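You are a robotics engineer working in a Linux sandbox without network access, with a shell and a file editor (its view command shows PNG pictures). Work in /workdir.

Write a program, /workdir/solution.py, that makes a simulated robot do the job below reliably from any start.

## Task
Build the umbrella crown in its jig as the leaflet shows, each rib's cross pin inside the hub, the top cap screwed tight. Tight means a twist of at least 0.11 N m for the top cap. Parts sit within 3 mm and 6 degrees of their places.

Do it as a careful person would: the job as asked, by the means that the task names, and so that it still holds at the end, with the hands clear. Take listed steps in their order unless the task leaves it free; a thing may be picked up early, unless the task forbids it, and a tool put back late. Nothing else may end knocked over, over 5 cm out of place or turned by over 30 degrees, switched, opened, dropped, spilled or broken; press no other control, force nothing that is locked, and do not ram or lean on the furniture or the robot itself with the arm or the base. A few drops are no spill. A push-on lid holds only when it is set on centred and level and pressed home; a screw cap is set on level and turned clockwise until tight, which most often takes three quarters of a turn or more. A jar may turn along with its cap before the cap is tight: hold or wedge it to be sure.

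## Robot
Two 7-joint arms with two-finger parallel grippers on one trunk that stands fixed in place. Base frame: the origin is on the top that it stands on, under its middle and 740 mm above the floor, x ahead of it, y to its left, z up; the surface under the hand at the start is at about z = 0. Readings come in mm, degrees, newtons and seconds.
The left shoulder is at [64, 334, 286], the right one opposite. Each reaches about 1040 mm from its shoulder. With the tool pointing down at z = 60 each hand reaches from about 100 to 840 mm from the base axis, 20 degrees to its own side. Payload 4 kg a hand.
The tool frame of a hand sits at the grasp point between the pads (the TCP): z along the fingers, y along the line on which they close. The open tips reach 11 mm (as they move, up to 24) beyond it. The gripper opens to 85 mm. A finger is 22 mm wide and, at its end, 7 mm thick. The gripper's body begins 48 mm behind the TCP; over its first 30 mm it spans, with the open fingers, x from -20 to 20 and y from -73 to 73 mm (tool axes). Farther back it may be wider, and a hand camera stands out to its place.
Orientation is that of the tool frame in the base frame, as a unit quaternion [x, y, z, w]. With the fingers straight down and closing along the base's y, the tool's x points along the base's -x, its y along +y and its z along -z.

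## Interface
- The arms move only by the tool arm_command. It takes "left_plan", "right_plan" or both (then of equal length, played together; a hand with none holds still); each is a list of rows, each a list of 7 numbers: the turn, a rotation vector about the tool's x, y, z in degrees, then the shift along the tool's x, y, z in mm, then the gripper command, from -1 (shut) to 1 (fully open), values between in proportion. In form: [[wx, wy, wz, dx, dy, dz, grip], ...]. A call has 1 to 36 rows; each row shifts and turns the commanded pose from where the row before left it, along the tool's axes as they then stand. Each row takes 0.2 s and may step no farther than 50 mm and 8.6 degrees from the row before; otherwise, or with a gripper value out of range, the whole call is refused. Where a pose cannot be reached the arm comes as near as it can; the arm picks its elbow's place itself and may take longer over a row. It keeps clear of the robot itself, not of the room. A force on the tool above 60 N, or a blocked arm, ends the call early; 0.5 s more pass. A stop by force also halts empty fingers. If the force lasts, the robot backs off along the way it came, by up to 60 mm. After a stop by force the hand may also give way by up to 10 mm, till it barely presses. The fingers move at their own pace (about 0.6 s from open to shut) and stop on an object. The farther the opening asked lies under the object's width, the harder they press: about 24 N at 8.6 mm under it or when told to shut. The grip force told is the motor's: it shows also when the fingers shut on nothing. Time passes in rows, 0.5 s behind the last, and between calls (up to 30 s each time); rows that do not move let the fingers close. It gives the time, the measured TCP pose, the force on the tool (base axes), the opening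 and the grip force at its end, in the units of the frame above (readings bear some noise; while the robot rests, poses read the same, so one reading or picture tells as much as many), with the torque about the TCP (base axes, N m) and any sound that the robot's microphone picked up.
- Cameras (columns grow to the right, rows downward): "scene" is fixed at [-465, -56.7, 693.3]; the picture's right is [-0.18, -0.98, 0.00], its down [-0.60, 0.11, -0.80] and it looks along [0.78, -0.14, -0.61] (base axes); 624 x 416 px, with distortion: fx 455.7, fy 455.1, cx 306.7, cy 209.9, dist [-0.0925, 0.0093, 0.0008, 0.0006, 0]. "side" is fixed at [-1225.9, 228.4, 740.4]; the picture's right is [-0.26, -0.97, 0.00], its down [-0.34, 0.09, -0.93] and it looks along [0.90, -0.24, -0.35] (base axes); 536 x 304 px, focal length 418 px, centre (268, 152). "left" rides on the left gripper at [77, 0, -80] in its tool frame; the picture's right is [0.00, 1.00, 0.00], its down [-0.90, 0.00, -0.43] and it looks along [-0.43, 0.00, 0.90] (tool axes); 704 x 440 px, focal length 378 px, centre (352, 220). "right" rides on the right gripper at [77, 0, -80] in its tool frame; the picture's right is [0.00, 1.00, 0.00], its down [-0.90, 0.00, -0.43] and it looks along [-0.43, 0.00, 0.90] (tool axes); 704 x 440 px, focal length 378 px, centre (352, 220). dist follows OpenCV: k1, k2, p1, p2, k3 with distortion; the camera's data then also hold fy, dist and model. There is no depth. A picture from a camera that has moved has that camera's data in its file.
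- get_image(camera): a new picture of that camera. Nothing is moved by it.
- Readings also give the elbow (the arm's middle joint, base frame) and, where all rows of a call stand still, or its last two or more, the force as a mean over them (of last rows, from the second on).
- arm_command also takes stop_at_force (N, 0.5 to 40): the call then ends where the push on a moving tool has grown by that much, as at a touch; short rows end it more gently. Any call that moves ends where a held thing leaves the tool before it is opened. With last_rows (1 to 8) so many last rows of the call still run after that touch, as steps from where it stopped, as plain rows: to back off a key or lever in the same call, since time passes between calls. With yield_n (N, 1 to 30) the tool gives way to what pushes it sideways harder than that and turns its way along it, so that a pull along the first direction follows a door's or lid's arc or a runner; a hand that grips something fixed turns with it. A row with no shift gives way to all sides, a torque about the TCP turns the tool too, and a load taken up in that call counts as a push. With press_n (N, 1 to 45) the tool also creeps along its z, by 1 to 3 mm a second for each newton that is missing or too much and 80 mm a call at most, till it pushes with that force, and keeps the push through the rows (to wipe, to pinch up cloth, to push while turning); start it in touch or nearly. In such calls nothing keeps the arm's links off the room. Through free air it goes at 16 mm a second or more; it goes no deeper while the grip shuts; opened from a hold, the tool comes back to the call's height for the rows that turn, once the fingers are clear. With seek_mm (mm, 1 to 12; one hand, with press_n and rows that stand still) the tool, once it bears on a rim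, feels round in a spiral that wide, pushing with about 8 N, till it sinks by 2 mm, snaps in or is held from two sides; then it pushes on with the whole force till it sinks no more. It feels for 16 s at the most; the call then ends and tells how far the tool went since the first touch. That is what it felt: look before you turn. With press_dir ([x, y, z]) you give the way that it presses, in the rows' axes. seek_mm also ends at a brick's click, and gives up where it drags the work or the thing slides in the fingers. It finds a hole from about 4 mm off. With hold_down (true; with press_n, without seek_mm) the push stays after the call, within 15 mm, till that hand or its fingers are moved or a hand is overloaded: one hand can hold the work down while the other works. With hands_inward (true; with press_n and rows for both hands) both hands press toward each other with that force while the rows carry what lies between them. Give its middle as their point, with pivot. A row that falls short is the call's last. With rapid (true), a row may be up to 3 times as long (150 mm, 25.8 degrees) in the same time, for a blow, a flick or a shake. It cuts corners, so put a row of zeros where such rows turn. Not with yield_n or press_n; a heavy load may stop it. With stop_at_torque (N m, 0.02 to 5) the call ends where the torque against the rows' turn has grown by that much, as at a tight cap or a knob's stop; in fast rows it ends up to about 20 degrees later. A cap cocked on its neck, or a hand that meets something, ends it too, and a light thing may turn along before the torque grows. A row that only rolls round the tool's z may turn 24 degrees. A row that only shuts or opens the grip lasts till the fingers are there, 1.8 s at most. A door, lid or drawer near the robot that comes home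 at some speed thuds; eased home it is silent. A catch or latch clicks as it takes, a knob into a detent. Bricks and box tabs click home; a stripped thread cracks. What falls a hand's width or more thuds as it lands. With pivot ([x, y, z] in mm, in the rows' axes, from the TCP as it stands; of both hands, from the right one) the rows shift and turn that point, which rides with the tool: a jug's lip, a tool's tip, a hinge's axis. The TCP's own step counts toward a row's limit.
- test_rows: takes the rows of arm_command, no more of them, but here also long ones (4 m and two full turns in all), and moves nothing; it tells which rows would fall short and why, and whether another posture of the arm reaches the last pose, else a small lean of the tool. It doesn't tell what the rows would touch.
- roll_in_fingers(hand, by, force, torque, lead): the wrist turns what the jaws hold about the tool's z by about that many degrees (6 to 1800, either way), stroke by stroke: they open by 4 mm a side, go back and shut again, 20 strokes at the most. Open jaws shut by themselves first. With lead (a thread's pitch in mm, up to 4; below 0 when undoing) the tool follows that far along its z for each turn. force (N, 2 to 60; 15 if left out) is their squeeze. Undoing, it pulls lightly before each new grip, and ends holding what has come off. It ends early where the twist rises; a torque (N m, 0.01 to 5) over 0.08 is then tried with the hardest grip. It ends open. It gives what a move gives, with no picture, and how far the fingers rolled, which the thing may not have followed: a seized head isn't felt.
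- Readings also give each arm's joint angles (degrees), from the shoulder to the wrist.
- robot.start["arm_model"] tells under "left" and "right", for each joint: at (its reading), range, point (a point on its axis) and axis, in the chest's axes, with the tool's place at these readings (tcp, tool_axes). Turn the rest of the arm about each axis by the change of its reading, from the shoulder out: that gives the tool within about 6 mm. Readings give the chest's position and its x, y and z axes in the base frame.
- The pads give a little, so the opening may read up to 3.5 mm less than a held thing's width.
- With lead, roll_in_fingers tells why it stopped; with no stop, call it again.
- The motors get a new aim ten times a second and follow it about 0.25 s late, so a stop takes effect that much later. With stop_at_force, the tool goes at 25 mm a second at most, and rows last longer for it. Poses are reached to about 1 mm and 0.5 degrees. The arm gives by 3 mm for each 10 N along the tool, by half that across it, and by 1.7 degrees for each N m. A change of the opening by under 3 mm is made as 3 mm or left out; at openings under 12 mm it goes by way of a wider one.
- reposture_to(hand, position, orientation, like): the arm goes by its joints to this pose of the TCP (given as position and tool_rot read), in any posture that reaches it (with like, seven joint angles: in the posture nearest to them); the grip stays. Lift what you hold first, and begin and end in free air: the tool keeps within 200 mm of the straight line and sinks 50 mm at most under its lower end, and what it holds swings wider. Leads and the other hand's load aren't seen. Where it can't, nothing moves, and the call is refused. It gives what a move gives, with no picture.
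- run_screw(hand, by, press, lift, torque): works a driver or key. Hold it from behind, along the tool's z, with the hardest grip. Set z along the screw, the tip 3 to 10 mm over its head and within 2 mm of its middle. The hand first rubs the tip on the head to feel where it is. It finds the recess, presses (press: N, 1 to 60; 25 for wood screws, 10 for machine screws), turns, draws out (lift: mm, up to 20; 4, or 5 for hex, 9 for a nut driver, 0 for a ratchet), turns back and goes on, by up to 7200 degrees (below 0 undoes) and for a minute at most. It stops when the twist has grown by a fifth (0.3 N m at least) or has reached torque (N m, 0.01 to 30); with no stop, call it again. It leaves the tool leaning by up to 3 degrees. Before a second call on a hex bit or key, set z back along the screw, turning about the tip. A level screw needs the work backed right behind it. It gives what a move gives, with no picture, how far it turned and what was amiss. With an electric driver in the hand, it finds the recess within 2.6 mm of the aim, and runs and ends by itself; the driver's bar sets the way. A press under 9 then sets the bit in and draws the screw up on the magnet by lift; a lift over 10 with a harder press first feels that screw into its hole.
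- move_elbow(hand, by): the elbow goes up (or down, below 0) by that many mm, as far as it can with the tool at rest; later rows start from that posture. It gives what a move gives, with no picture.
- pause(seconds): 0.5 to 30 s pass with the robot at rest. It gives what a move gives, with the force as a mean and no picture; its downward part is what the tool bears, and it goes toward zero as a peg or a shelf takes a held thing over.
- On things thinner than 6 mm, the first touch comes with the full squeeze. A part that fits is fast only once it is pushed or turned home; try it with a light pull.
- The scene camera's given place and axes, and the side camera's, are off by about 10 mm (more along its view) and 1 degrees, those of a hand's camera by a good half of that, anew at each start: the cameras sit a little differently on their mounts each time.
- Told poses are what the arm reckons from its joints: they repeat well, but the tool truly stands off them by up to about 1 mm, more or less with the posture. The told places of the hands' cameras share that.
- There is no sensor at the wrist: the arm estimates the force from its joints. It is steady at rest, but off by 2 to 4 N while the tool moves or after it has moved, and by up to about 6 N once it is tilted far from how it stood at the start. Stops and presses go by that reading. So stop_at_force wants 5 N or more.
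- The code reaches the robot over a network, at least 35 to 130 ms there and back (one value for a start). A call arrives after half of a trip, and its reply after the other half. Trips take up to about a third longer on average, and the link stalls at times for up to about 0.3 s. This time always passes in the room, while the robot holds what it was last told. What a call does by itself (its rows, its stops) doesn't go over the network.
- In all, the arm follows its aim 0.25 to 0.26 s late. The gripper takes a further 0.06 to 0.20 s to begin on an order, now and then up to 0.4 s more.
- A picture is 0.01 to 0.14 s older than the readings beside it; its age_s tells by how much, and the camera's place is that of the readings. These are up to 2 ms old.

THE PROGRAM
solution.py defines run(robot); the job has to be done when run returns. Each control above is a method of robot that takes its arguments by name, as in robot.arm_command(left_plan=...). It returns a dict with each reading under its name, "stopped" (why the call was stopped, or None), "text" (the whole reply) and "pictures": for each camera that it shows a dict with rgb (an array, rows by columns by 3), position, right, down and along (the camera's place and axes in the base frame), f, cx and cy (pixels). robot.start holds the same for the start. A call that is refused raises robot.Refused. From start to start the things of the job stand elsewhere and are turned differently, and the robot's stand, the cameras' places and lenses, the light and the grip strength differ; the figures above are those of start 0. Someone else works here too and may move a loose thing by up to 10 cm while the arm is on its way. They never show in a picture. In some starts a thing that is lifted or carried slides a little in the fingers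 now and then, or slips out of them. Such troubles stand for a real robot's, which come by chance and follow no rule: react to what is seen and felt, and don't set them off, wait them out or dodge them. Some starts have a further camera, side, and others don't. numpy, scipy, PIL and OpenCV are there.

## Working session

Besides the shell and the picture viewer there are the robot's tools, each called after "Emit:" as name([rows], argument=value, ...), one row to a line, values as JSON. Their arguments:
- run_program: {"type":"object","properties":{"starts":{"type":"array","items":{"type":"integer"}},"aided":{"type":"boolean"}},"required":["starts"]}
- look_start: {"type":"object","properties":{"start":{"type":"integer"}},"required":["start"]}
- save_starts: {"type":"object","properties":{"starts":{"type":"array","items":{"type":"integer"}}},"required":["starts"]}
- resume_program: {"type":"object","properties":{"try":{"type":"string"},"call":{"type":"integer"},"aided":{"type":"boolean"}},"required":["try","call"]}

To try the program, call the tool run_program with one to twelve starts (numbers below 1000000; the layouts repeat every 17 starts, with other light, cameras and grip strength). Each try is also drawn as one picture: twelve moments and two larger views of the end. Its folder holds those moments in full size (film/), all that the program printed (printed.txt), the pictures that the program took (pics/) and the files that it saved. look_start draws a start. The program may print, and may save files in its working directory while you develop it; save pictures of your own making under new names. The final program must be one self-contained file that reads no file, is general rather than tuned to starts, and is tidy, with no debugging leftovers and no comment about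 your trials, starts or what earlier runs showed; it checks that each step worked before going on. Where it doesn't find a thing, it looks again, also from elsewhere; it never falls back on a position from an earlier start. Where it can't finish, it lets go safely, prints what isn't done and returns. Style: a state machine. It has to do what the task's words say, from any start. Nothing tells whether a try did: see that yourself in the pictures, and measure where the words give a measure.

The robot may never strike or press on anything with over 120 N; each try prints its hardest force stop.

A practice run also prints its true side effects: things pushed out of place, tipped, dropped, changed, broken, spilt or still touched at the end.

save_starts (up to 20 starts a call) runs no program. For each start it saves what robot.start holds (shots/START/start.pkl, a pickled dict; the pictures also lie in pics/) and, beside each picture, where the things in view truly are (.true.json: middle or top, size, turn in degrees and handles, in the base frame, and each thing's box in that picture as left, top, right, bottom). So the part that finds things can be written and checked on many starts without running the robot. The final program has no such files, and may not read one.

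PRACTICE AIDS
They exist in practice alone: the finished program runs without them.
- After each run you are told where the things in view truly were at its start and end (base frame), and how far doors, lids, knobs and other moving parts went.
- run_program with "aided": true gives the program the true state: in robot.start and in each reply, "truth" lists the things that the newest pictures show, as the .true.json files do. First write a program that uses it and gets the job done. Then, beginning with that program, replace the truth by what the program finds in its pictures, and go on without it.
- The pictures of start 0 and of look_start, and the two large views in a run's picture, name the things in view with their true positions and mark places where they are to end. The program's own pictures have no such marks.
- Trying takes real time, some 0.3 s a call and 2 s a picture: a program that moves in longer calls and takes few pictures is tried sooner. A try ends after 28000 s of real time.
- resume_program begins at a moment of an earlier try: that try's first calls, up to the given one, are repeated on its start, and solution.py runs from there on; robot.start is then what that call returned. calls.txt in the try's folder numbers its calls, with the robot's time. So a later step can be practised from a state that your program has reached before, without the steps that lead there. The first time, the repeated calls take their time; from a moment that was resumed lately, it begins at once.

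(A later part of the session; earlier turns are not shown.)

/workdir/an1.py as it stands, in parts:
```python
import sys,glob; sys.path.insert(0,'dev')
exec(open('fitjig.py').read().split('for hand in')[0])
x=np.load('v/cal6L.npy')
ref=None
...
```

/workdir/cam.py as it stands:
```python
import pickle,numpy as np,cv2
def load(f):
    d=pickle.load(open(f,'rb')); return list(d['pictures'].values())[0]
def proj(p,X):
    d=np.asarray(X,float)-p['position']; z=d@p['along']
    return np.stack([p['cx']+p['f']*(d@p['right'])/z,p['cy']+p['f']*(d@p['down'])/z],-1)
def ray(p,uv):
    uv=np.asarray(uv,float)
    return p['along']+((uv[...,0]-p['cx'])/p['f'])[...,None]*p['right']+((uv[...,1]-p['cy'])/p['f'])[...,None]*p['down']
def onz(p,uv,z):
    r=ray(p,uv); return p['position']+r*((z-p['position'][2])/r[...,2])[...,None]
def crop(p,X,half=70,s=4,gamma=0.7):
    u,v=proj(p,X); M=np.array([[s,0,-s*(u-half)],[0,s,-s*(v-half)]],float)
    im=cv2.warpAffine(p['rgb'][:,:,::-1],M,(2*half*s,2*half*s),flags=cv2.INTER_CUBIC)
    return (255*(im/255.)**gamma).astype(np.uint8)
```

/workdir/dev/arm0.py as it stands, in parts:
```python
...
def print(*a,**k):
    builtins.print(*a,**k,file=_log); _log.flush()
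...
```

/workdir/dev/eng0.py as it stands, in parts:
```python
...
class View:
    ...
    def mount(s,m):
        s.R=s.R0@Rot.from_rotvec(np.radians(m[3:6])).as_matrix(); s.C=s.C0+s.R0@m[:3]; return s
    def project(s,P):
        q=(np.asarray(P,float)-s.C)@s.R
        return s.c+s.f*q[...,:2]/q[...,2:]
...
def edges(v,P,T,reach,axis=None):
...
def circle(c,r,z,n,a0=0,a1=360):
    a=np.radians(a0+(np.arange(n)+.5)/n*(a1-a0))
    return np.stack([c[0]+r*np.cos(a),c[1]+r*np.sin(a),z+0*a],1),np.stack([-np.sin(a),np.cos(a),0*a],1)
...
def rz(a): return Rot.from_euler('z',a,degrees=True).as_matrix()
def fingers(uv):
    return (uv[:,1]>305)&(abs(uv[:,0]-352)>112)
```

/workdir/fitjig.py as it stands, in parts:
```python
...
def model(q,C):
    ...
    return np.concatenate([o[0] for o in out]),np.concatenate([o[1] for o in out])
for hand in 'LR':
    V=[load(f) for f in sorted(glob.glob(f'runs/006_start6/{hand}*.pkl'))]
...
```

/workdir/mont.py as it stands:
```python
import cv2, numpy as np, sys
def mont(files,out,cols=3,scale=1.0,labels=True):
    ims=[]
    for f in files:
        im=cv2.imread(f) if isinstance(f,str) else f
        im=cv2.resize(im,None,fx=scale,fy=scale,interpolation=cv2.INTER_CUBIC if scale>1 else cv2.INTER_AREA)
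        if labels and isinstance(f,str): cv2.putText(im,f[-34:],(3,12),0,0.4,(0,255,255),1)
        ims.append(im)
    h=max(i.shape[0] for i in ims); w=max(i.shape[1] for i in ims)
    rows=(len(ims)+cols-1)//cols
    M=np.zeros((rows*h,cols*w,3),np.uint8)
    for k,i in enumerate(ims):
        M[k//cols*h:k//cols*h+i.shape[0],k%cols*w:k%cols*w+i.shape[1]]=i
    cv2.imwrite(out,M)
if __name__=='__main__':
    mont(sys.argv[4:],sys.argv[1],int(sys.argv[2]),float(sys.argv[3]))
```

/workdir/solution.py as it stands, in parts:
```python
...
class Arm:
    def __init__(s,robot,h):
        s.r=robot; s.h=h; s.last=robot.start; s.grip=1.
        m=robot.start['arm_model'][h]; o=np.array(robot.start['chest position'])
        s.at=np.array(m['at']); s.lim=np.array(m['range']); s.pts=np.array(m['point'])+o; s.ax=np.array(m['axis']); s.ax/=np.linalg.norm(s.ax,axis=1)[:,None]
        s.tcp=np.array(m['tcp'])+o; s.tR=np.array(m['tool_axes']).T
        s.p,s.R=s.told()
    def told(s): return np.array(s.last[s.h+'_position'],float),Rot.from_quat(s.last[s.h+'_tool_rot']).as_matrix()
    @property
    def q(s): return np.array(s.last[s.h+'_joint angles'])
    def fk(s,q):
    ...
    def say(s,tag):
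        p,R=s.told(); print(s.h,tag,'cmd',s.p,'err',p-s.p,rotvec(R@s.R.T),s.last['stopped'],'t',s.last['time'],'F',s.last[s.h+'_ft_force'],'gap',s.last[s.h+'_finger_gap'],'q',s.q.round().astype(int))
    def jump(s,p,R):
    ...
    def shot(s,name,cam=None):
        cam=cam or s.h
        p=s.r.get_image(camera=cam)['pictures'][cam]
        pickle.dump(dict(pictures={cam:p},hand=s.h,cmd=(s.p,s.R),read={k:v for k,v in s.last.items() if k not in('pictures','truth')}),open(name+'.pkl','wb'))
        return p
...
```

View /workdir/v/a.png

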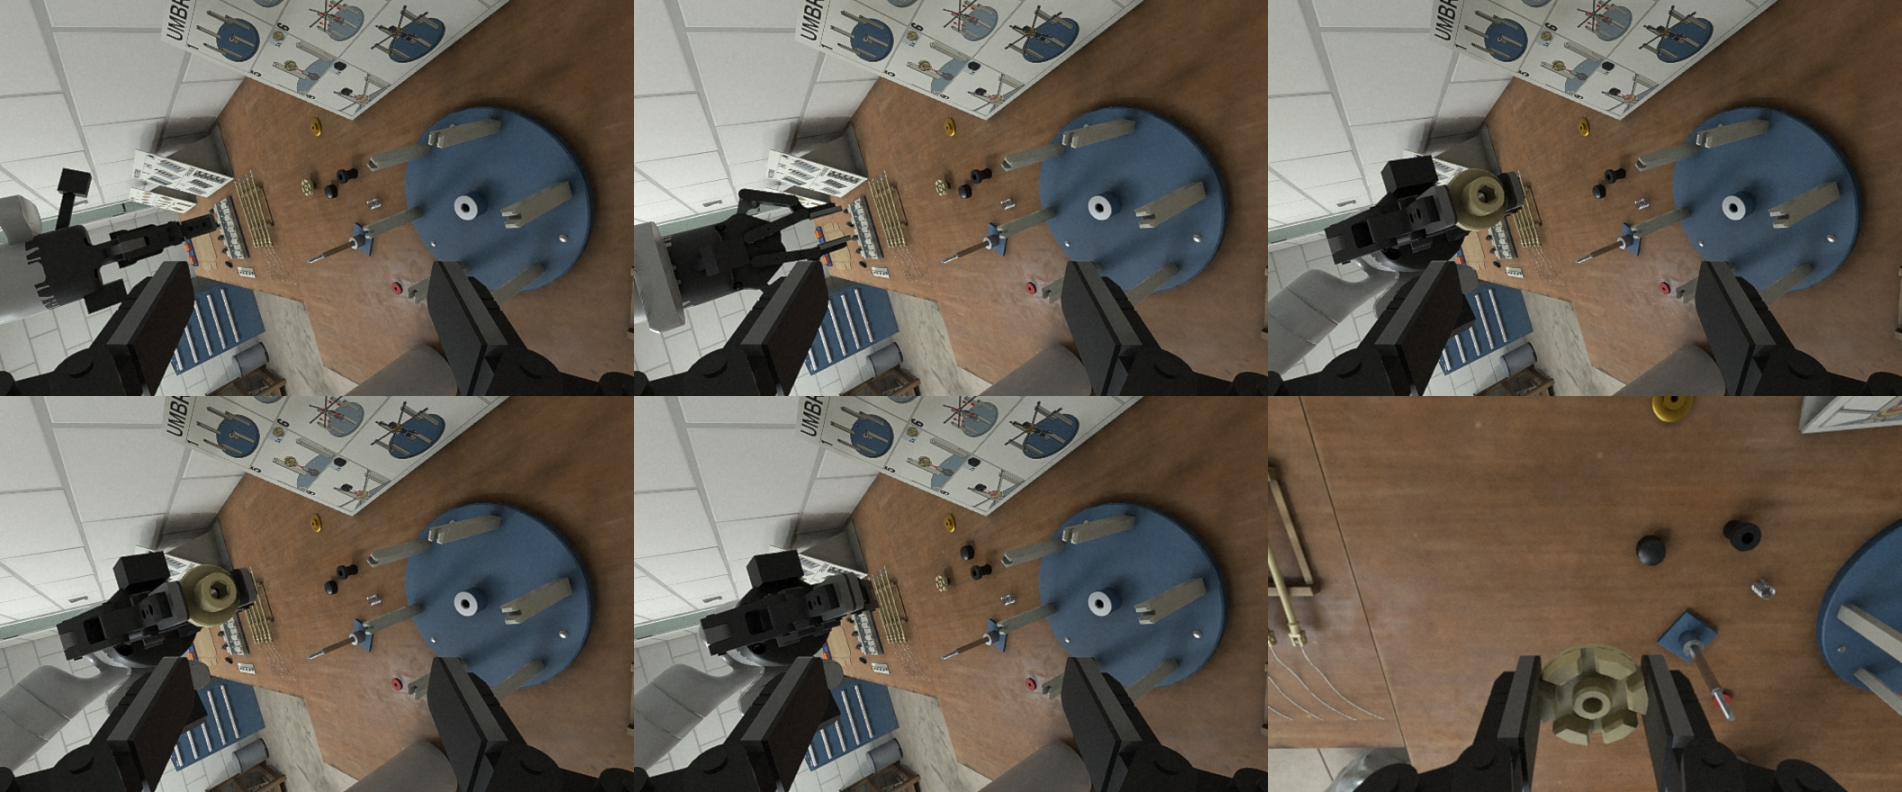

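```bash
cd /workdir; python3 - <<'E'
from cam import *
from mont import mont
R='runs/008_start6/'
def cr(f,u,v,half=55,s=5,g=0.7):
    im=load(R+f+'.pkl')['rgb'][:,:,::-1]
    M=np.array([[s,0,-s*(u-half)],[0,s,-s*(v-half)]],float)
    return (255*(cv2.warpAffine(im,M,(int(2*half*s),int(2*half*s)),flags=cv2.INTER_CUBIC)/255)**g).astype(np.uint8)
mont([cr('hand0',125,255,125,2.2,.5),cr('hand1',125,265,125,2.2,.5),cr('hub_u',235,220,50,5.5),cr('hub_h',358,330,68,4),cr('runner_h',358,310,68,4),cr('plate_h',358,310,68,4)],'v/a.png',3)
E
```

```text
(no output)
```

View /workdir/v/a.png

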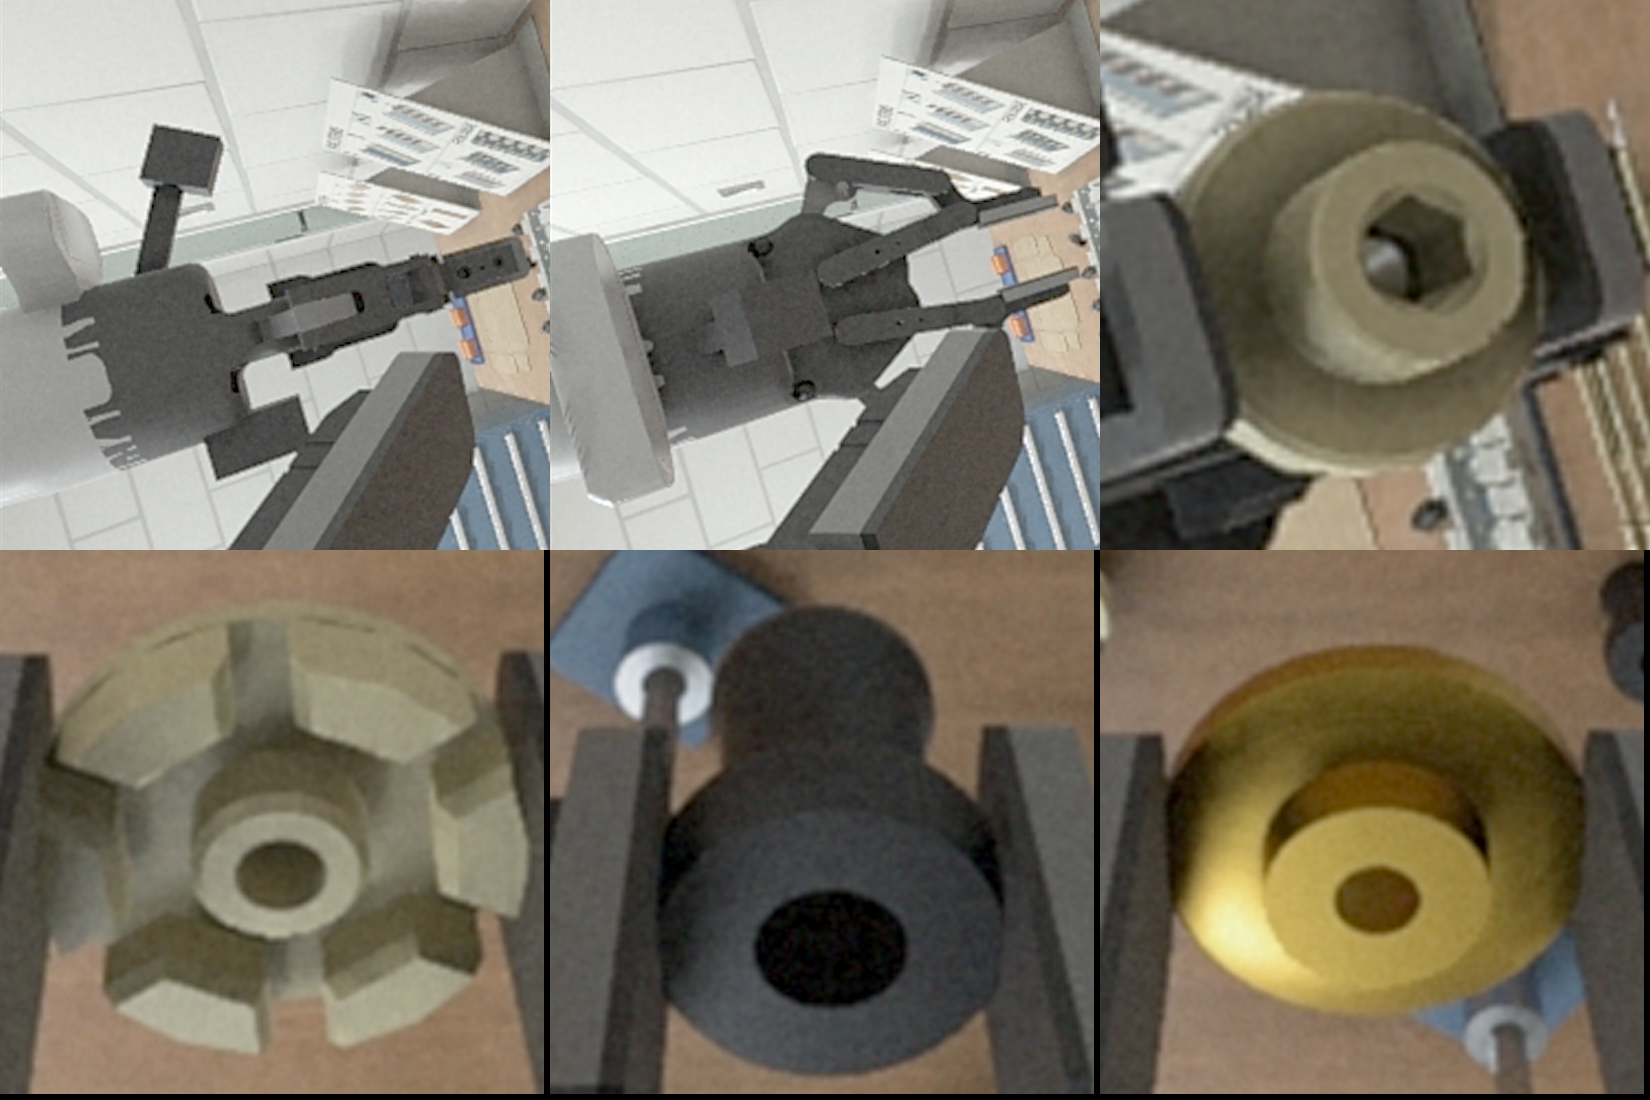

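```bash
cd /workdir; cat > meas.py <<'E'
import sys,glob; sys.path.insert(0,'dev')
exec(open('fitjig.py').read().split('for hand in')[0])
# z gauge from the tilted view
x=np.load('v/cal6R.npy'); 
def shift(x,zd):
    x=x.copy(); d=zd-x[10]; x[10]+=d; x[12]+=d; x[:3]+=d*np.array([0,0.43,-0.903]); return x
x=shift(x,10)
V=[load(f) for f in sorted(glob.glob('runs/006_start6/R*.pkl'))][:6]+[load('runs/008_start6/hand0.pkl')]*3+[load('runs/004_start6/rib0.pkl')]
for reach in (8,5,3,2,2):
    obs=[]
    for v in V:
        v.mount(x[:6]); P,T=model(x[6:],v.C); e,n,ok,b=edges(v,P,T,reach); ok&=~fingers(e)
        if v.C[1]<20: ok[:160]&=(P[:160,1]>x[7])
        obs.append((e,n,ok,v.C.copy()))
    res=lambda x:np.concatenate([(((v.mount(x[:6]).project(model(x[6:],C)[0])-e)*n).sum(1))[ok] for v,(e,n,ok,C) in zip(V,obs)]+[[x[-1]-100]])
    r=least_squares(res,x,loss='cauchy',f_scale=max(0.4,reach/6),max_nfev=15); x=r.x
print(x)
np.save('v/cal6R2.npy',shift(x,round(x[10]))); np.save('v/cal6L2.npy',shift(np.load('v/cal6L.npy'),round(x[10])))
print(np.load('v/cal6R2.npy'),np.load('v/cal6L2.npy'))
E
python3 meas.py; cat > ortho.py <<'E'
import sys; sys.path.insert(0,'dev')
from eng0 import *
from mont import mont
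def plane(v,o,ex,ey,hx,hy,s,grid=5,g=0.8):
    a,b=np.meshgrid(np.arange(-hx*s,hx*s)/s,-np.arange(-hy*s,hy*s)/s)
    P=np.array(o,float)+a[...,None]*np.array(ex,float)+b[...,None]*np.array(ey,float)
    uv=v.project(P).astype(np.float32)
    im=cv2.remap(v.rgb[:,:,::-1].copy(),uv[...,0],uv[...,1],cv2.INTER_CUBIC)
    im=(255*(np.clip(im,0,255)/255)**g).astype(np.uint8)
    for i in range(-200,201,grid):
        for j in range(-200,201,grid):
            cv2.circle(im,(int((i+hx)*s),int((hy-j)*s)),3 if i==0 and j==0 else 1,(0,0,255),-1)
    return im
E
python3 - <<'E'
from ortho import *
L=np.load('v/cal6L2.npy')[:6]; Rr=np.load('v/cal6R2.npy')[:6]
D='runs/004_start6/'
X,Y,Z=np.eye(3)
M=rz(-55)
ims=[plane(load(D+'hub_top.pkl').mount(L),[418,524,21],M@X,M@Y,22,22,14),plane(load(D+'hub_obl.pkl').mount(L),[418,524,21],M@X,M@Y,22,22,14),plane(load(D+'plate_top.pkl').mount(L),[524,450,9],X,Y,22,22,14)]
M=rz(-15)
ims+=[plane(load(D+'rib2.pkl').mount(Rr),[202,-38,17]+M@X*d,M@X,M@Y,22,11,14) for d in(-42,0,42)]
mont(ims,'v/a.png',3)
im=cv2.imread('v/a.png'); cv2.imwrite('v/a.png',im[:616+308])
E
```

```text
[  3.69   0.39  -6.84  -0.24  -0.37   0.22 329.52 154.99  30.03 111.97   9.86  15.01  32.1   88.42  99.92   7.88 100.  ]
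[  3.69   0.45  -6.96  -0.24  -0.37   0.22 329.52 154.99  30.03 111.97  10.    15.01  32.23  88.42  99.92   7.88 100.  ] [ -3.55  -2.6    5.78   0.68   0.74   0.26 330.85 155.96  30.07 111.69  10.    15.01  31.97  88.24  99.64   7.91 100.  ]
```

View /workdir/v/a.png

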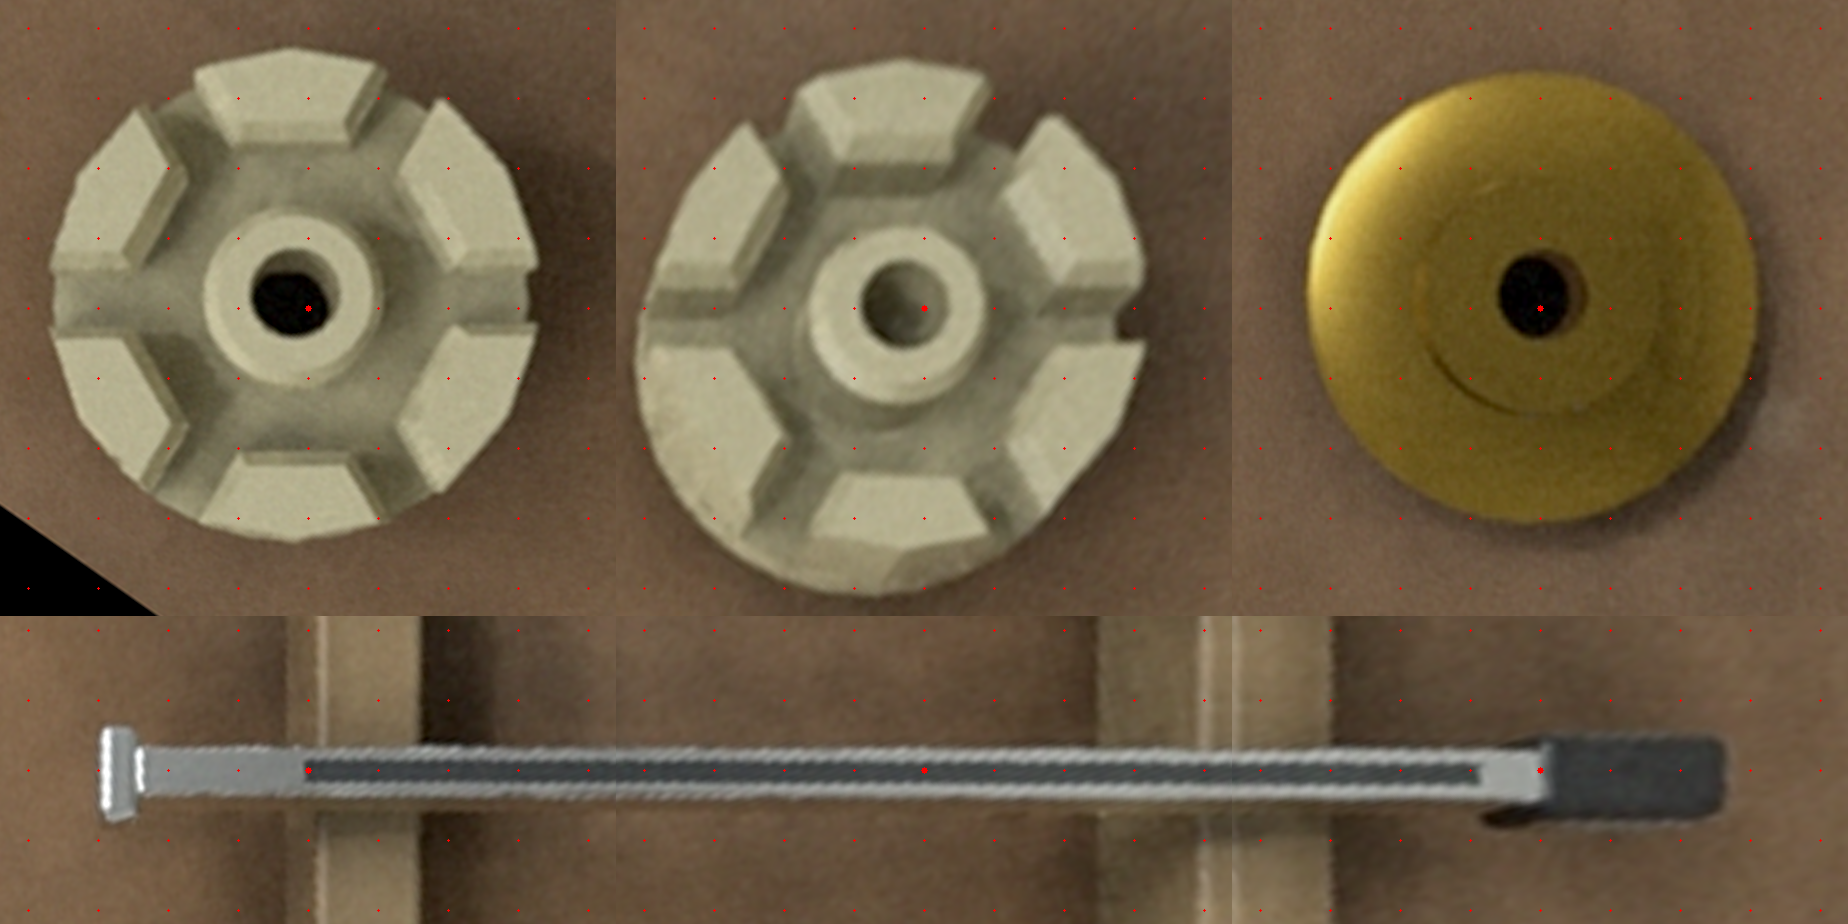

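```bash
cd /workdir; mkdir -p src
cat > src/a_head.py <<'E'
"""Builds the umbrella crown in its jig with either hand, guided by the hand cameras.

Order of the leaflet: shaft, runner, spring, hub, six ribs, lock plate, washer, top cap.
Lengths are in mm, angles in degrees, poses in the base frame unless said otherwise.
"""
from collections import namedtuple
from itertools import product

import cv2
import numpy as np
from scipy.ndimage import gaussian_filter1d, maximum_filter
from scipy.spatial.transform import Rotation

# ---------------------------------------------------------------- geometry

UP = np.array([0.0, 0.0, 1.0])


def vec(*values):
    return np.array(values, float)


def norm(v):
    return np.linalg.norm(v, axis=-1)


def unit(v):
    return v / (norm(v)[..., None] + 1e-12)


def turn(vector):
    """Matrix of a rotation vector."""
    return cv2.Rodrigues(np.radians(np.asarray(vector, float)))[0]


def turn_z(angle):
    return turn([0, 0, angle])


def turn_of(matrix):
    """Rotation vector of a matrix."""
    return np.degrees(Rotation.from_matrix(matrix).as_rotvec())


def bearing(v):
    return float(np.degrees(np.arctan2(v[1], v[0])))


def wrap(angle, period=360):
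    return (angle + period / 2) % period - period / 2


def heading(angle):
    return vec(np.cos(np.radians(angle)), np.sin(np.radians(angle)), 0)


class Pose:
    """A rigid placement: position p and axes R."""

    def __init__(self, p=(0, 0, 0), R=None):
        self.p = np.array(p, float)
        self.R = np.eye(3) if R is None else np.array(R, float)

    def __matmul__(self, other):
        return Pose(self.apply(other.p), self.R @ other.R)

    def apply(self, points):
        return np.asarray(points, float) @ self.R.T + self.p

    def local(self, points):
        return (np.asarray(points, float) - self.p) @ self.R

    def inverse(self):
        return Pose(-self.R.T @ self.p, self.R.T)

    def shifted(self, shift):
        return Pose(self.p + shift, self.R)

    def at_height(self, z):
        return Pose([self.p[0], self.p[1], z], self.R)

    @property
    def yaw(self):
        return bearing(self.R[:, 0])

    @property
    def tilt(self):
        return float(np.degrees(np.arccos(min(1.0, abs(self.R[2, 2])))))


def upright(p, yaw=0.0):
    return Pose(p, turn_z(yaw))


def tool_down(yaw, lean=0.0):
    """Axes of a tool that points down, its camera looking toward yaw, leaning that way."""
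    return turn_z(yaw) @ turn([0, -lean, 0]) @ np.diag([-1.0, 1.0, -1.0])


E
cat > src/b_view.py <<'E'
# ---------------------------------------------------------------- pictures and edge fitting

CAMERA = Pose([77, 0, -79.6], [[0, -0.9026, -0.4305], [1, 0, 0], [0, -0.4305, 0.9026]])


def tip_reach(gap):
    """How far the finger tips stand beyond the TCP at an opening."""
    return float(np.interp(gap, [0, 9, 26, 40, 55, 70, 85], [24.3, 24.4, 24.0, 22.7, 20.2, 16.4, 11]))


def behind_box(points, eye, low, high):
    """Which points an axis-aligned box hides from the eye."""
    way = eye - points
    way = np.where(np.abs(way) < 1e-9, 1e-9, way)
    a, b = (np.asarray(low) - points) / way, (np.asarray(high) - points) / way
    enter, leave = np.minimum(a, b).max(-1), np.maximum(a, b).min(-1)
    return (leave > np.maximum(enter, 0)) & (enter < 1)


def behind_drum(points, eye, radius, bottom, top):
    """Which points a cylinder on the z axis hides from the eye."""
    way = eye - points
    rise = np.where(np.abs(way[:, 2]) < 1e-9, 1e-9, way[:, 2])
    a, b = (bottom - points[:, 2]) / rise, (top - points[:, 2]) / rise
    first, last = np.maximum(np.minimum(a, b), 0), np.minimum(np.maximum(a, b), 1)
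    nearest = -(points[:, :2] * way[:, :2]).sum(1) / (norm(way[:, :2]) ** 2 + 1e-9)
    t = np.clip(nearest, first, np.maximum(first, last))
    return (last > first) & (norm(points[:, :2] + t[:, None] * way[:, :2]) < radius)


class View:
    """One picture of a hand camera, with the places of the camera and of the fingers."""

    def __init__(self, picture, hand, gap, mount):
        self.hand, self.gap = hand, gap
        self.rgb = picture["rgb"].astype(np.float32)
        self.focal, self.centre = picture["f"], vec(picture["cx"], picture["cy"])
        u, _, vt = np.linalg.svd(np.stack([picture[k] for k in ("right", "down", "along")], 1))
        self.told = Pose(picture["position"], u @ vt)
        self.tool = self.told @ CAMERA.inverse()
        self.slopes = None
        self.set_mount(mount)

    def set_mount(self, mount):
        """Corrects the told camera pose by how the camera truly sits on its mount."""
        self.camera = self.told @ Pose(mount[:3], turn(mount[3:]))

    def project(self, points):
        q = self.camera.local(points)
        return self.centre + self.focal * q[..., :2] / np.maximum(q[..., 2:], 1.0)

    def on_level(self, pixels, z):
        """The points at height z that these pixels show."""
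        d = (np.asarray(pixels, float) - self.centre) / self.focal
        rays = np.concatenate([d, np.ones_like(d[..., :1])], -1) @ self.camera.R.T
        return self.camera.p + rays * (z - self.camera.p[2]) / np.minimum(rays[..., 2:], -1e-3)

    def sees(self, points, border=5):
        """Which points lie in the picture and not behind a finger."""
        size = vec(*self.rgb.shape[1::-1])
        pixels = self.project(points)
        seen = ((pixels > border) & (pixels < size - 1 - border)).all(-1)
        local, eye = self.tool.local(points), self.tool.local(self.camera.p)
        tip, inner = tip_reach(self.gap), self.gap / 2
        for side in (vec(1, 1, 1), vec(1, -1, 1)):
            for low, high in (([-12, inner + 0.3, tip - 40], [12, inner + 9, tip + 1]),
                              ([-9, inner + 8, tip - 40], [9, inner + 16, tip - 3]),
                              ([-21, inner - 2, -70], [21, inner + 50, tip - 36])):
                seen &= ~behind_box(local * side, eye * side, low, high)
        return seen

    def sample(self, pixels, image=None):
        image = self.rgb if image is None else image
        flat = np.asarray(pixels, np.float32).reshape(-1, 2)
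        grid = np.pad(flat, ((0, -len(flat) % 1024), (0, 0))).reshape(-1, 1024, 2)
        out = cv2.remap(image, grid, None, cv2.INTER_LINEAR, borderMode=cv2.BORDER_REPLICATE)
        return out.reshape(grid.shape[0] * 1024, -1)[:len(flat)].reshape(*np.shape(pixels)[:-1], -1)

    def normals(self, points, tangents):
        """Pixels of edge points, and the edges' normals there (to the inside of an outline)."""
        pixels = self.project(points)
        along = unit(self.project(points + 0.1 * tangents) - pixels)
        return pixels, np.stack([along[:, 1], -along[:, 0]], 1)

    def gradients(self, pixels):
        """Colour change per pixel along columns and rows."""
        if self.slopes is None:
            soft = cv2.GaussianBlur(self.rgb, (0, 0), 1.0)
            self.slopes = [cv2.Sobel(soft, cv2.CV_32F, i, 1 - i, scale=1 / 8) for i in (1, 0)]
        return [self.sample(pixels, slope) for slope in self.slopes]

    def find_edges(self, points, tangents, inks, reach):
        """The strongest edge across each model edge point, within reach pixels."""
        pixels, across = self.normals(points, tangents)
        along = np.stack([-across[:, 1], across[:, 0]], 1)
        steps = np.arange(-reach - 3, reach + 3.01, 0.5)
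        grid = (pixels[:, None, None] + steps[:, None, None] * across[:, None, None]
                + np.arange(-2.0, 3.0)[:, None] * along[:, None, None])
        slope = 2 * gaussian_filter1d(self.sample(grid).mean(2), 1.5, axis=1, order=1)
        power = contrast(slope, inks[:, None])
        peak = np.zeros(power.shape, bool)
        peak[:, 6:-6] = (power[:, 6:-6] >= power[:, 5:-7]) & (power[:, 6:-6] >= power[:, 7:-5])
        merit = np.where(peak, np.maximum(power, 0) * np.exp(-0.5 * (steps / reach) ** 2), -1)
        k, i = merit[:, 6:-6].argmax(1) + 6, np.arange(len(points))
        a, b, c = power[i, k - 1], power[i, k], power[i, k + 1]
        offset = steps[k] + np.clip(0.25 * (a - c) / np.minimum(a - 2 * b + c, -1e-6), -0.5, 0.5)
        weight = np.where(peak[i, k], np.clip((b - 2) / 5, 0, 1), 0)
        return pixels + offset[:, None] * across, across, weight


def contrast(slope, inks):
    """Edge strength: along the expected colour step where one is given, else of any kind."""
    return np.where(inks.any(-1), (slope * inks).sum(-1), norm(slope))


Fit = namedtuple("Fit", "pose support count")


def visible_edges(view, shape, pose, screen=None):
    """The edge points of a shape that a view can show: places, tangents and colour steps."""
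    points, tangents, inks = shape.outline(pose.local(view.camera.p))
    world = pose.apply(points)
    seen = view.sees(world)
    if screen is not None:
        seen &= ~screen(world, view.camera.p)
    return points[seen], tangents[seen], inks[seen]


def scan(view, shape, pose, shifts, screen=None):
    """How well the shape's edges match the picture at each shift of its pose (0 to 1)."""
    points, tangents, inks = visible_edges(view, shape, pose, screen)
    if len(points) < 8:
        return np.zeros(len(shifts))
    keep = np.linspace(0, len(points) - 1, min(len(points), 120)).astype(int)
    points, inks = pose.apply(points[keep]), inks[keep]
    across = view.normals(points, tangents[keep] @ pose.R.T)[1]
    du, dv = view.gradients(view.project(points + shifts[:, None]))
    nu, nv = across[:, :1], across[:, 1:]
    normal, lateral = contrast(du * nu + dv * nv, inks), norm(dv * nu - du * nv)
    return (np.maximum(normal - lateral, 0) / (np.abs(normal) + lateral + 5)).mean(1)


def solve(residuals, start, spread, weight, scale):
    """Robust least squares; spread tells how far each unknown may be from zero."""
    x, free = start.copy(), np.flatnonzero(spread)
    for _ in range(3):
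        r = residuals(x)
        slope = np.stack([(residuals(x + 0.01 * np.eye(len(x))[i]) - r) / 0.01 for i in free], 1)
        w = weight / (1 + (r / scale) ** 2) / (2 * scale) ** 2
        prior = 1 / spread[free] ** 2
        x[free] -= np.linalg.solve(slope.T @ (slope * w[:, None]) + np.diag(prior),
                                   slope.T @ (w * r) + prior * x[free])
    return x


def fit(views, shape, start, spread, axes=None, screen=None, reaches=(4, 2.5, 1.5, 1.5)):
    """Refines a pose on the edges; spread is its freedom (3 shifts, 3 turns) along the axes."""
    axes = np.eye(3) if axes is None else axes

    def placed(x):
        return Pose(start.p + axes @ x[:3], turn(axes @ x[3:]) @ start.R)

    def residuals(x):
        pose = placed(x)
        return np.concatenate([((view.project(pose.apply(points)) - found) * across).sum(1)
                               for view, points, found, across, _ in matches])

    x = np.zeros(6)
    for reach in reaches:
        pose, matches = placed(x), []
        for view in views:
            points, tangents, inks = visible_edges(view, shape, pose, screen)
            if len(points):
                matches.append((view, points, *view.find_edges(
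                    pose.apply(points), tangents @ pose.R.T, inks, reach)))
        if sum(len(m[1]) for m in matches) < 8:
            return Fit(start, 0.0, 0)
        weight = np.concatenate([m[4] for m in matches])
        x = solve(residuals, x, np.array(spread, float), weight, max(0.35, reach / 4))
    return Fit(placed(x), float((weight * (np.abs(residuals(x)) < 0.8)).mean()), len(weight))


def grid(*spans, axes=None):
    """Shifts on a lattice; each span is (half width, step) along one axis."""
    lines = [np.arange(-round(h / s), round(h / s) + 1) * s if h else [0.0] for h, s in spans]
    shifts = np.stack(np.meshgrid(*lines, indexing="ij"), -1).reshape(-1, 3)
    return shifts if axes is None else shifts @ axes.T


def best_match(view, shape, poses, shifts, screen=None):
    """The best of all shifts of all poses."""
    scores = np.array([scan(view, shape, pose, shifts, screen) for pose in poses])
    i, k = np.unravel_index(scores.argmax(), scores.shape)
    return poses[i].shifted(shifts[k])


E
cat > src/d_arm.py <<'E'
# ---------------------------------------------------------------- one arm


class Trouble(Exception):
    """A step did not go as it should."""


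def floats(values):
    return [float(v) for v in values]


class Arm:
    """Commands, readings and kinematics of one arm."""

    WRIST = 309.0

    def __init__(self, robot, hand):
        self.robot, self.hand, self.reply = robot, hand, robot.start
        model = robot.start["arm_model"][hand]
        chest = Pose(robot.start["chest position"], np.array(robot.start["chest axes"]).T)
        self.zero, self.limits = np.array(model["at"]), np.array(model["range"])
        self.pivots = chest.apply(model["point"])
        self.axes = unit(np.array(model["axis"]) @ chest.R.T)
        self.flange = chest @ Pose(model["tcp"], np.array(model["tool_axes"]).T)
        self.shoulder = vec(*self.pivots[0, :2], self.pivots[1, 2])
        self.aim, self.grip = self.pose, 1.0
        self.mount, self.calibrated, self.parked = np.zeros(6), False, False

    def read(self, name):
        return np.array(self.reply[f"{self.hand}_{name}"], float)

    @property
    def pose(self):
        return Pose(self.read("position"), Rotation.from_quat(self.read("tool_rot")).as_matrix())

    @property
    def joints(self):
        return self.read("joint angles")

    @property
    def gap(self):
        return float(self.read("finger_gap"))

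    def forward(self, joints):
        """The tool's pose and the joints' places and axes at these joint angles."""
        link, places, axes = Pose(), [], []
        for pivot, axis, angle in zip(self.pivots, self.axes, joints - self.zero):
            places.append(link.apply(pivot))
            axes.append(link.R @ axis)
            R = turn(axis * angle)
            link = link @ Pose(pivot - R @ pivot, R)
        return link @ self.flange, np.array(places), np.array(axes)

    def base_angle(self, point):
        return np.sign(self.axes[0, 2]) * bearing(point - self.shoulder)

    def spans(self, pose, margin=10):
        """Whether the wrist's distance from the shoulder allows this pose."""
        return 243 + margin < norm(pose.p - self.WRIST * pose.R[:, 2] - self.shoulder) < 733 - margin

    def inverse(self, pose, swing=0.0, seed=None):
        """Joint angles for a pose with the third joint at swing, or None."""
        if seed is None:
            q = vec(self.base_angle(pose.p - self.WRIST * pose.R[:, 2]) + swing / 2,
                    30, swing, 100, 0, 50, 0)
            tool, _, axes = self.forward(q)
            q[6] = turn_of(pose.R @ tool.R.T) @ axes[6]
        else:
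            q = seed.copy()
        for _ in range(25):
            tool, places, axes = self.forward(q)
            error = np.r_[pose.p - tool.p, 300 * np.radians(turn_of(pose.R @ tool.R.T))]
            if np.abs(error).max() < 0.2:
                return wrap(q)
            slope = np.vstack([np.cross(axes, tool.p - places).T, 300 * axes.T])
            slope[:, 2] = 0
            step = np.degrees(slope.T @ np.linalg.solve(slope @ slope.T + 25 * np.eye(6), error))
            q += step * min(1, 25 / np.abs(step).max())
        return None

    def within_limits(self, q):
        margin = vec(5, 3, 5, 1, 5, 3, 12)
        return (q is not None and (q > self.limits[:, 0] + margin).all()
                and (q < self.limits[:, 1] - margin).all())

    def note(self, reply, aim):
        """Keeps a reply; after a stop the commanded pose is where the tool is."""
        self.reply = reply
        self.aim = self.pose if reply["stopped"] else aim
        return reply["stopped"]

    def rows(self, poses, step, start=None):
        """Rows that lead in straight lines through the poses."""
        rows, last = [], start or self.aim
        for pose in poses:
            spin, shift = turn_of(last.R.T @ pose.R), pose.p - last.p
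            n = int(max(1, np.ceil(norm(shift) / step), np.ceil(norm(spin) / 8)))
            rows += [floats([*spin / n, *(last.R @ turn(spin * i / n)).T @ shift / n, self.grip])
                     for i in range(n)]
            last = pose
        return rows

    def move(self, *poses, step=35, rest=0, **options):
        """Goes straight through the poses; returns why it stopped early, or None."""
        rows = self.rows(poses, step) + [[0, 0, 0, 0, 0, 0, self.grip]] * rest
        for i in range(0, len(rows), 36):
            reply = self.robot.arm_command(**{f"{self.hand}_plan": rows[i:i + 36]}, **options)
            if reply["stopped"]:
                break
        return self.note(reply, poses[-1] if poses else self.aim)

    def set_gap(self, gap):
        self.grip = float(np.clip(gap / 42.5 - 1, -1, 1))
        return self.move(rest=2)

    def wait(self, seconds=0.5):
        self.reply = self.robot.pause(seconds=seconds)

    def falls_short(self, *poses):
        """Whether the robot itself finds the way through these poses out of reach."""
        rows = self.rows(poses, 45)[:36]
        return "fall short" in self.robot.test_rows(**{f"{self.hand}_plan": rows})["text"]

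    def swing_to(self, pose, joints):
        """Goes by the joints to a pose; returns why it did not arrive, or None."""
        try:
            reply = self.robot.reposture_to(
                hand=self.hand, position=floats(pose.p), like=floats(joints),
                orientation=floats(Rotation.from_matrix(pose.R).as_quat()))
        except self.robot.Refused:
            return "refused"
        self.parked = False
        return self.note(reply, pose)

    def look(self):
        picture = self.robot.get_image(camera=self.hand)["pictures"][self.hand]
        return View(picture, self.hand, self.gap, self.mount)


E
cat > dev/wrap.py <<'E'


# ---- development wrapper
import builtins, pickle, os
np.set_printoptions(precision=2, suppress=True, linewidth=200)
_log = open("log.txt", "w")
def log(*a):
    builtins.print(*a, file=_log); _log.flush()
_n = [0]
_look = Arm.look
def _saving_look(self):
    v = _look(self)
    pickle.dump(dict(pic=dict(rgb=v.rgb.astype(np.uint8), f=v.focal, cx=v.centre[0], cy=v.centre[1], position=v.told.p, right=v.told.R[:, 0], down=v.told.R[:, 1], along=v.told.R[:, 2]),
                     hand=self.hand, gap=self.gap, mount=self.mount, tool=(self.pose.p, self.pose.R), tag=globals().get("TAG", "")), open(f"v{_n[0]:03d}.pkl", "wb"))
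    log(f"   [v{_n[0]:03d}] {self.hand} {v.tool.p}"); _n[0] += 1
    return v
Arm.look = _saving_look
_note = Arm.note
def _noting(self, reply, aim):
    s = _note(self, reply, aim)
    extra = [l for l in reply["text"].split("\n") if not l.startswith(("left", "right", "chest", "time", "stopped", "truth"))]
    log(f"   . {self.hand[0]} t{reply.get('time')} aim {aim.p} y{wrap(aim.yaw+180):.0f} t{aim.tilt:.0f} err {self.pose.p - aim.p} F{self.read('ft_force')} g{self.gap} q{self.joints.round().astype(int)}", (s or "")[:110], " | ".join(extra)[:300])
    return s
Arm.note = _noting
E
cat > build.py <<'E'
import sys,glob
text=''.join(open(f).read() for f in sorted(glob.glob('src/*.py'))).rstrip()+'\n'
open('crown.py','w').write(text)
for f in sys.argv[1:]: text+=open(f).read()
open('solution.py','w').write(text)
compile(text,'solution.py','exec')
E
cat > dev/t_survey.py <<'E'
def rough_jig(views):
    xs,ys=np.meshgrid(np.arange(-100,800,5.),np.arange(-800,800,5.),indexing='ij')
    P=np.stack([xs,ys,0*xs+10],-1); num=0;den=0
    for v in views:
        c=v.sample(v.project(P))+3; seen=v.sees(P)&(v.camera.local(P)[...,2]>50)
        num=num+seen*(np.log(c[...,2]/c[...,0])>0.3); den=den+seen
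    b=(num/np.maximum(den,1)).astype(np.float32)
    r=np.hypot(*np.mgrid[-28:29,-28:29])*5; k=np.where(r<112,1.,np.where(r<140,-1.,0)).astype(np.float32)
    s=cv2.filter2D(b,-1,k); i=np.unravel_index(s.argmax(),s.shape); return P[i]*[1,1,0]
def park(a,toward):
    q=vec(a.base_angle(toward),-5,0,25,0,115,0); r=a.swing_to(a.forward(q)[0],q); log('park',r)
def go(a,pose):
    for sw in (0,15,-15,30,-30):
        q=a.inverse(pose,sw)
        if a.within_limits(q): break
    r=a.swing_to(pose,q); log('go',r,q.round())
def run(robot):
    L,R=Arm(robot,'left'),Arm(robot,'right'); views=[]
    for a in (L,R): a.move(a.aim.at_height(400))
    home={a:a.aim.p for a in (L,R)}
    for a in (R,L):
        az=bearing(home[a]-a.shoulder)
        for d in ((135,45,-45,-135) if a.joints[6]>0 else (-135,-45,45,135)):
            go(a,Pose(home[a],tool_down(az+180+d))); views.append(a.look())
        if a is R: park(R,home[R])
    J=rough_jig(views); log('JIG',J)
    for a in (L,R):
        az=bearing(J-a.shoulder)
        go(a,Pose(J+[0,0,380],tool_down(az+180-90)))
        a.move(a.aim.at_height(180),rest=2); a.look()
        go(a,Pose(J+[0,0,180],tool_down(az+180+90))); a.wait(); a.look()
        for s in (-1,1):
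            a.move(Pose(J+[0,0,180]+s*45*a.aim.R[:,1]+20*a.aim.R[:,0],a.aim.R),rest=2); a.look()
        a.move(a.aim.at_height(330)); park(a,J)
E
python3 build.py dev/wrap.py dev/t_survey.py
```

```text
(no output)
```

Emit:
run_program(starts=[0,10])

```text
start 0: the program ran to its end; ended at 113 s after 43 calls; force stops 0; side effects: none; picture: runs/009_start0/film.png
truly, at the start (base frame, mm): umbrella shaft middle [264.0, 81.0, 65.0], turned -23.0 degrees; black runner middle [6.0, -86.0, 16.0], turned -57.0 degrees; buffer spring middle [51.0, -170.0, 10.0], turned 46.0 degrees; slotted hub middle [198.0, -73.0, 10.0], turned -38.0 degrees; brass lock plate middle [218.0, 195.0, 5.0], turned 147.0 degrees; red washer middle [137.0, -112.0, 3.0], turned -130.0 degrees; umbrella rib middle [340.0, -332.0, 15.0], turned 53.0 degrees; umbrella rib middle [364.0, -350.0, 15.0], turned 51.0 degrees; umbrella rib middle [387.0, -369.0, 15.0], turned 52.0 degrees; umbrella rib middle [411.0, -387.0, 15.0], turned 54.0 degrees; umbrella rib middle [435.0, -406.0, 15.0], turned 52.0 degrees; umbrella rib middle [458.0, -424.0, 15.0], turned 51.0 degrees; top cap middle [171.0, -5.0, 9.0], turned 116.0 degrees; crown leaflet middle [564.0, -73.0, 133.0], turned -49.0 degrees; rib rest middle [397.0, -381.0, 6.0], turned -38.0 degrees; shaft stand middle [264.0, 81.0, 13.0], turned -23.0 degrees
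truly, at the end (base frame, mm): umbrella shaft middle [264.0, 81.0, 65.0], turned -23.0 degrees; black runner middle [6.0, -86.0, 16.0], turned -57.0 degrees; buffer spring middle [51.0, -170.0, 10.0], turned 46.0 degrees; slotted hub middle [198.0, -73.0, 10.0], turned -38.0 degrees; brass lock plate middle [218.0, 195.0, 5.0], turned 147.0 degrees; red washer middle [137.0, -112.0, 3.0], turned -130.0 degrees; umbrella rib middle [340.0, -332.0, 15.0], turned 53.0 degrees; umbrella rib middle [364.0, -350.0, 15.0], turned 51.0 degrees; umbrella rib middle [387.0, -369.0, 15.0], turned 52.0 degrees; umbrella rib middle [411.0, -387.0, 15.0], turned 54.0 degrees; umbrella rib middle [435.0, -406.0, 15.0], turned 52.0 degrees; umbrella rib middle [458.0, -424.0, 15.0], turned 51.0 degrees; top cap middle [171.0, -5.0, 9.0], turned 116.0 degrees

start 10: the program ran to its end; ended at 124 s after 43 calls; force stops 0; side effects: none; picture: runs/009_start10/film.png
truly, at the start (base frame, mm): umbrella shaft middle [266.0, 317.0, 65.0], turned -124.0 degrees; black runner middle [421.0, 508.0, 16.0], turned -153.0 degrees; buffer spring middle [93.0, 406.0, 10.0], turned -75.0 degrees; slotted hub middle [375.0, 208.0, 10.0], turned 115.0 degrees; brass lock plate middle [177.0, 332.0, 5.0], turned 137.0 degrees; red washer middle [511.0, 382.0, 3.0], turned -137.0 degrees; umbrella rib middle [330.0, -71.0, 15.0], turned -23.0 degrees; umbrella rib middle [318.0, -98.0, 15.0], turned -25.0 degrees; umbrella rib middle [305.0, -126.0, 15.0], turned -24.0 degrees; umbrella rib middle [293.0, -153.0, 15.0], turned -23.0 degrees; umbrella rib middle [281.0, -180.0, 15.0], turned -24.0 degrees; umbrella rib middle [268.0, -208.0, 15.0], turned -25.0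 degrees; top cap middle [350.0, 386.0, 9.0], turned -20.0 degrees; crown leaflet middle [550.0, 117.0, 133.0], turned -92.0 degrees; rib rest middle [296.0, -138.0, 6.0], turned -114.0 degrees; white tip middle [461.0, 759.0, 15.0], turned to -5.0 degrees (shut 0.0, open 90.0)
truly, at the end (base frame, mm): umbrella shaft middle [266.0, 317.0, 65.0], turned -124.0 degrees; black runner middle [421.0, 508.0, 16.0], turned -153.0 degrees; buffer spring middle [93.0, 406.0, 10.0], turned -75.0 degrees; slotted hub middle [375.0, 208.0, 10.0], turned 115.0 degrees; brass lock plate middle [177.0, 332.0, 5.0], turned 137.0 degrees; red washer middle [511.0, 382.0, 3.0], turned -137.0 degrees; umbrella rib middle [330.0, -71.0, 15.0], turned -23.0 degrees; umbrella rib middle [318.0, -98.0, 15.0], turned -25.0 degrees; umbrella rib middle [305.0, -126.0, 15.0], turned -24.0 degrees; umbrella rib middle [293.0, -153.0, 15.0], turned -23.0 degrees; umbrella rib middle [281.0, -180.0, 15.0], turned -24.0 degrees; umbrella rib middle [268.0, -208.0, 15.0], turned -25.0 degrees; top cap middle [350.0, 386.0, 9.0], turned -20.0 degrees
truly, parts that move: white tip turns from 0 (shut) to 90 (open) degrees: -5 at the start, -5 to -5 on the way, -5 at the end
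```

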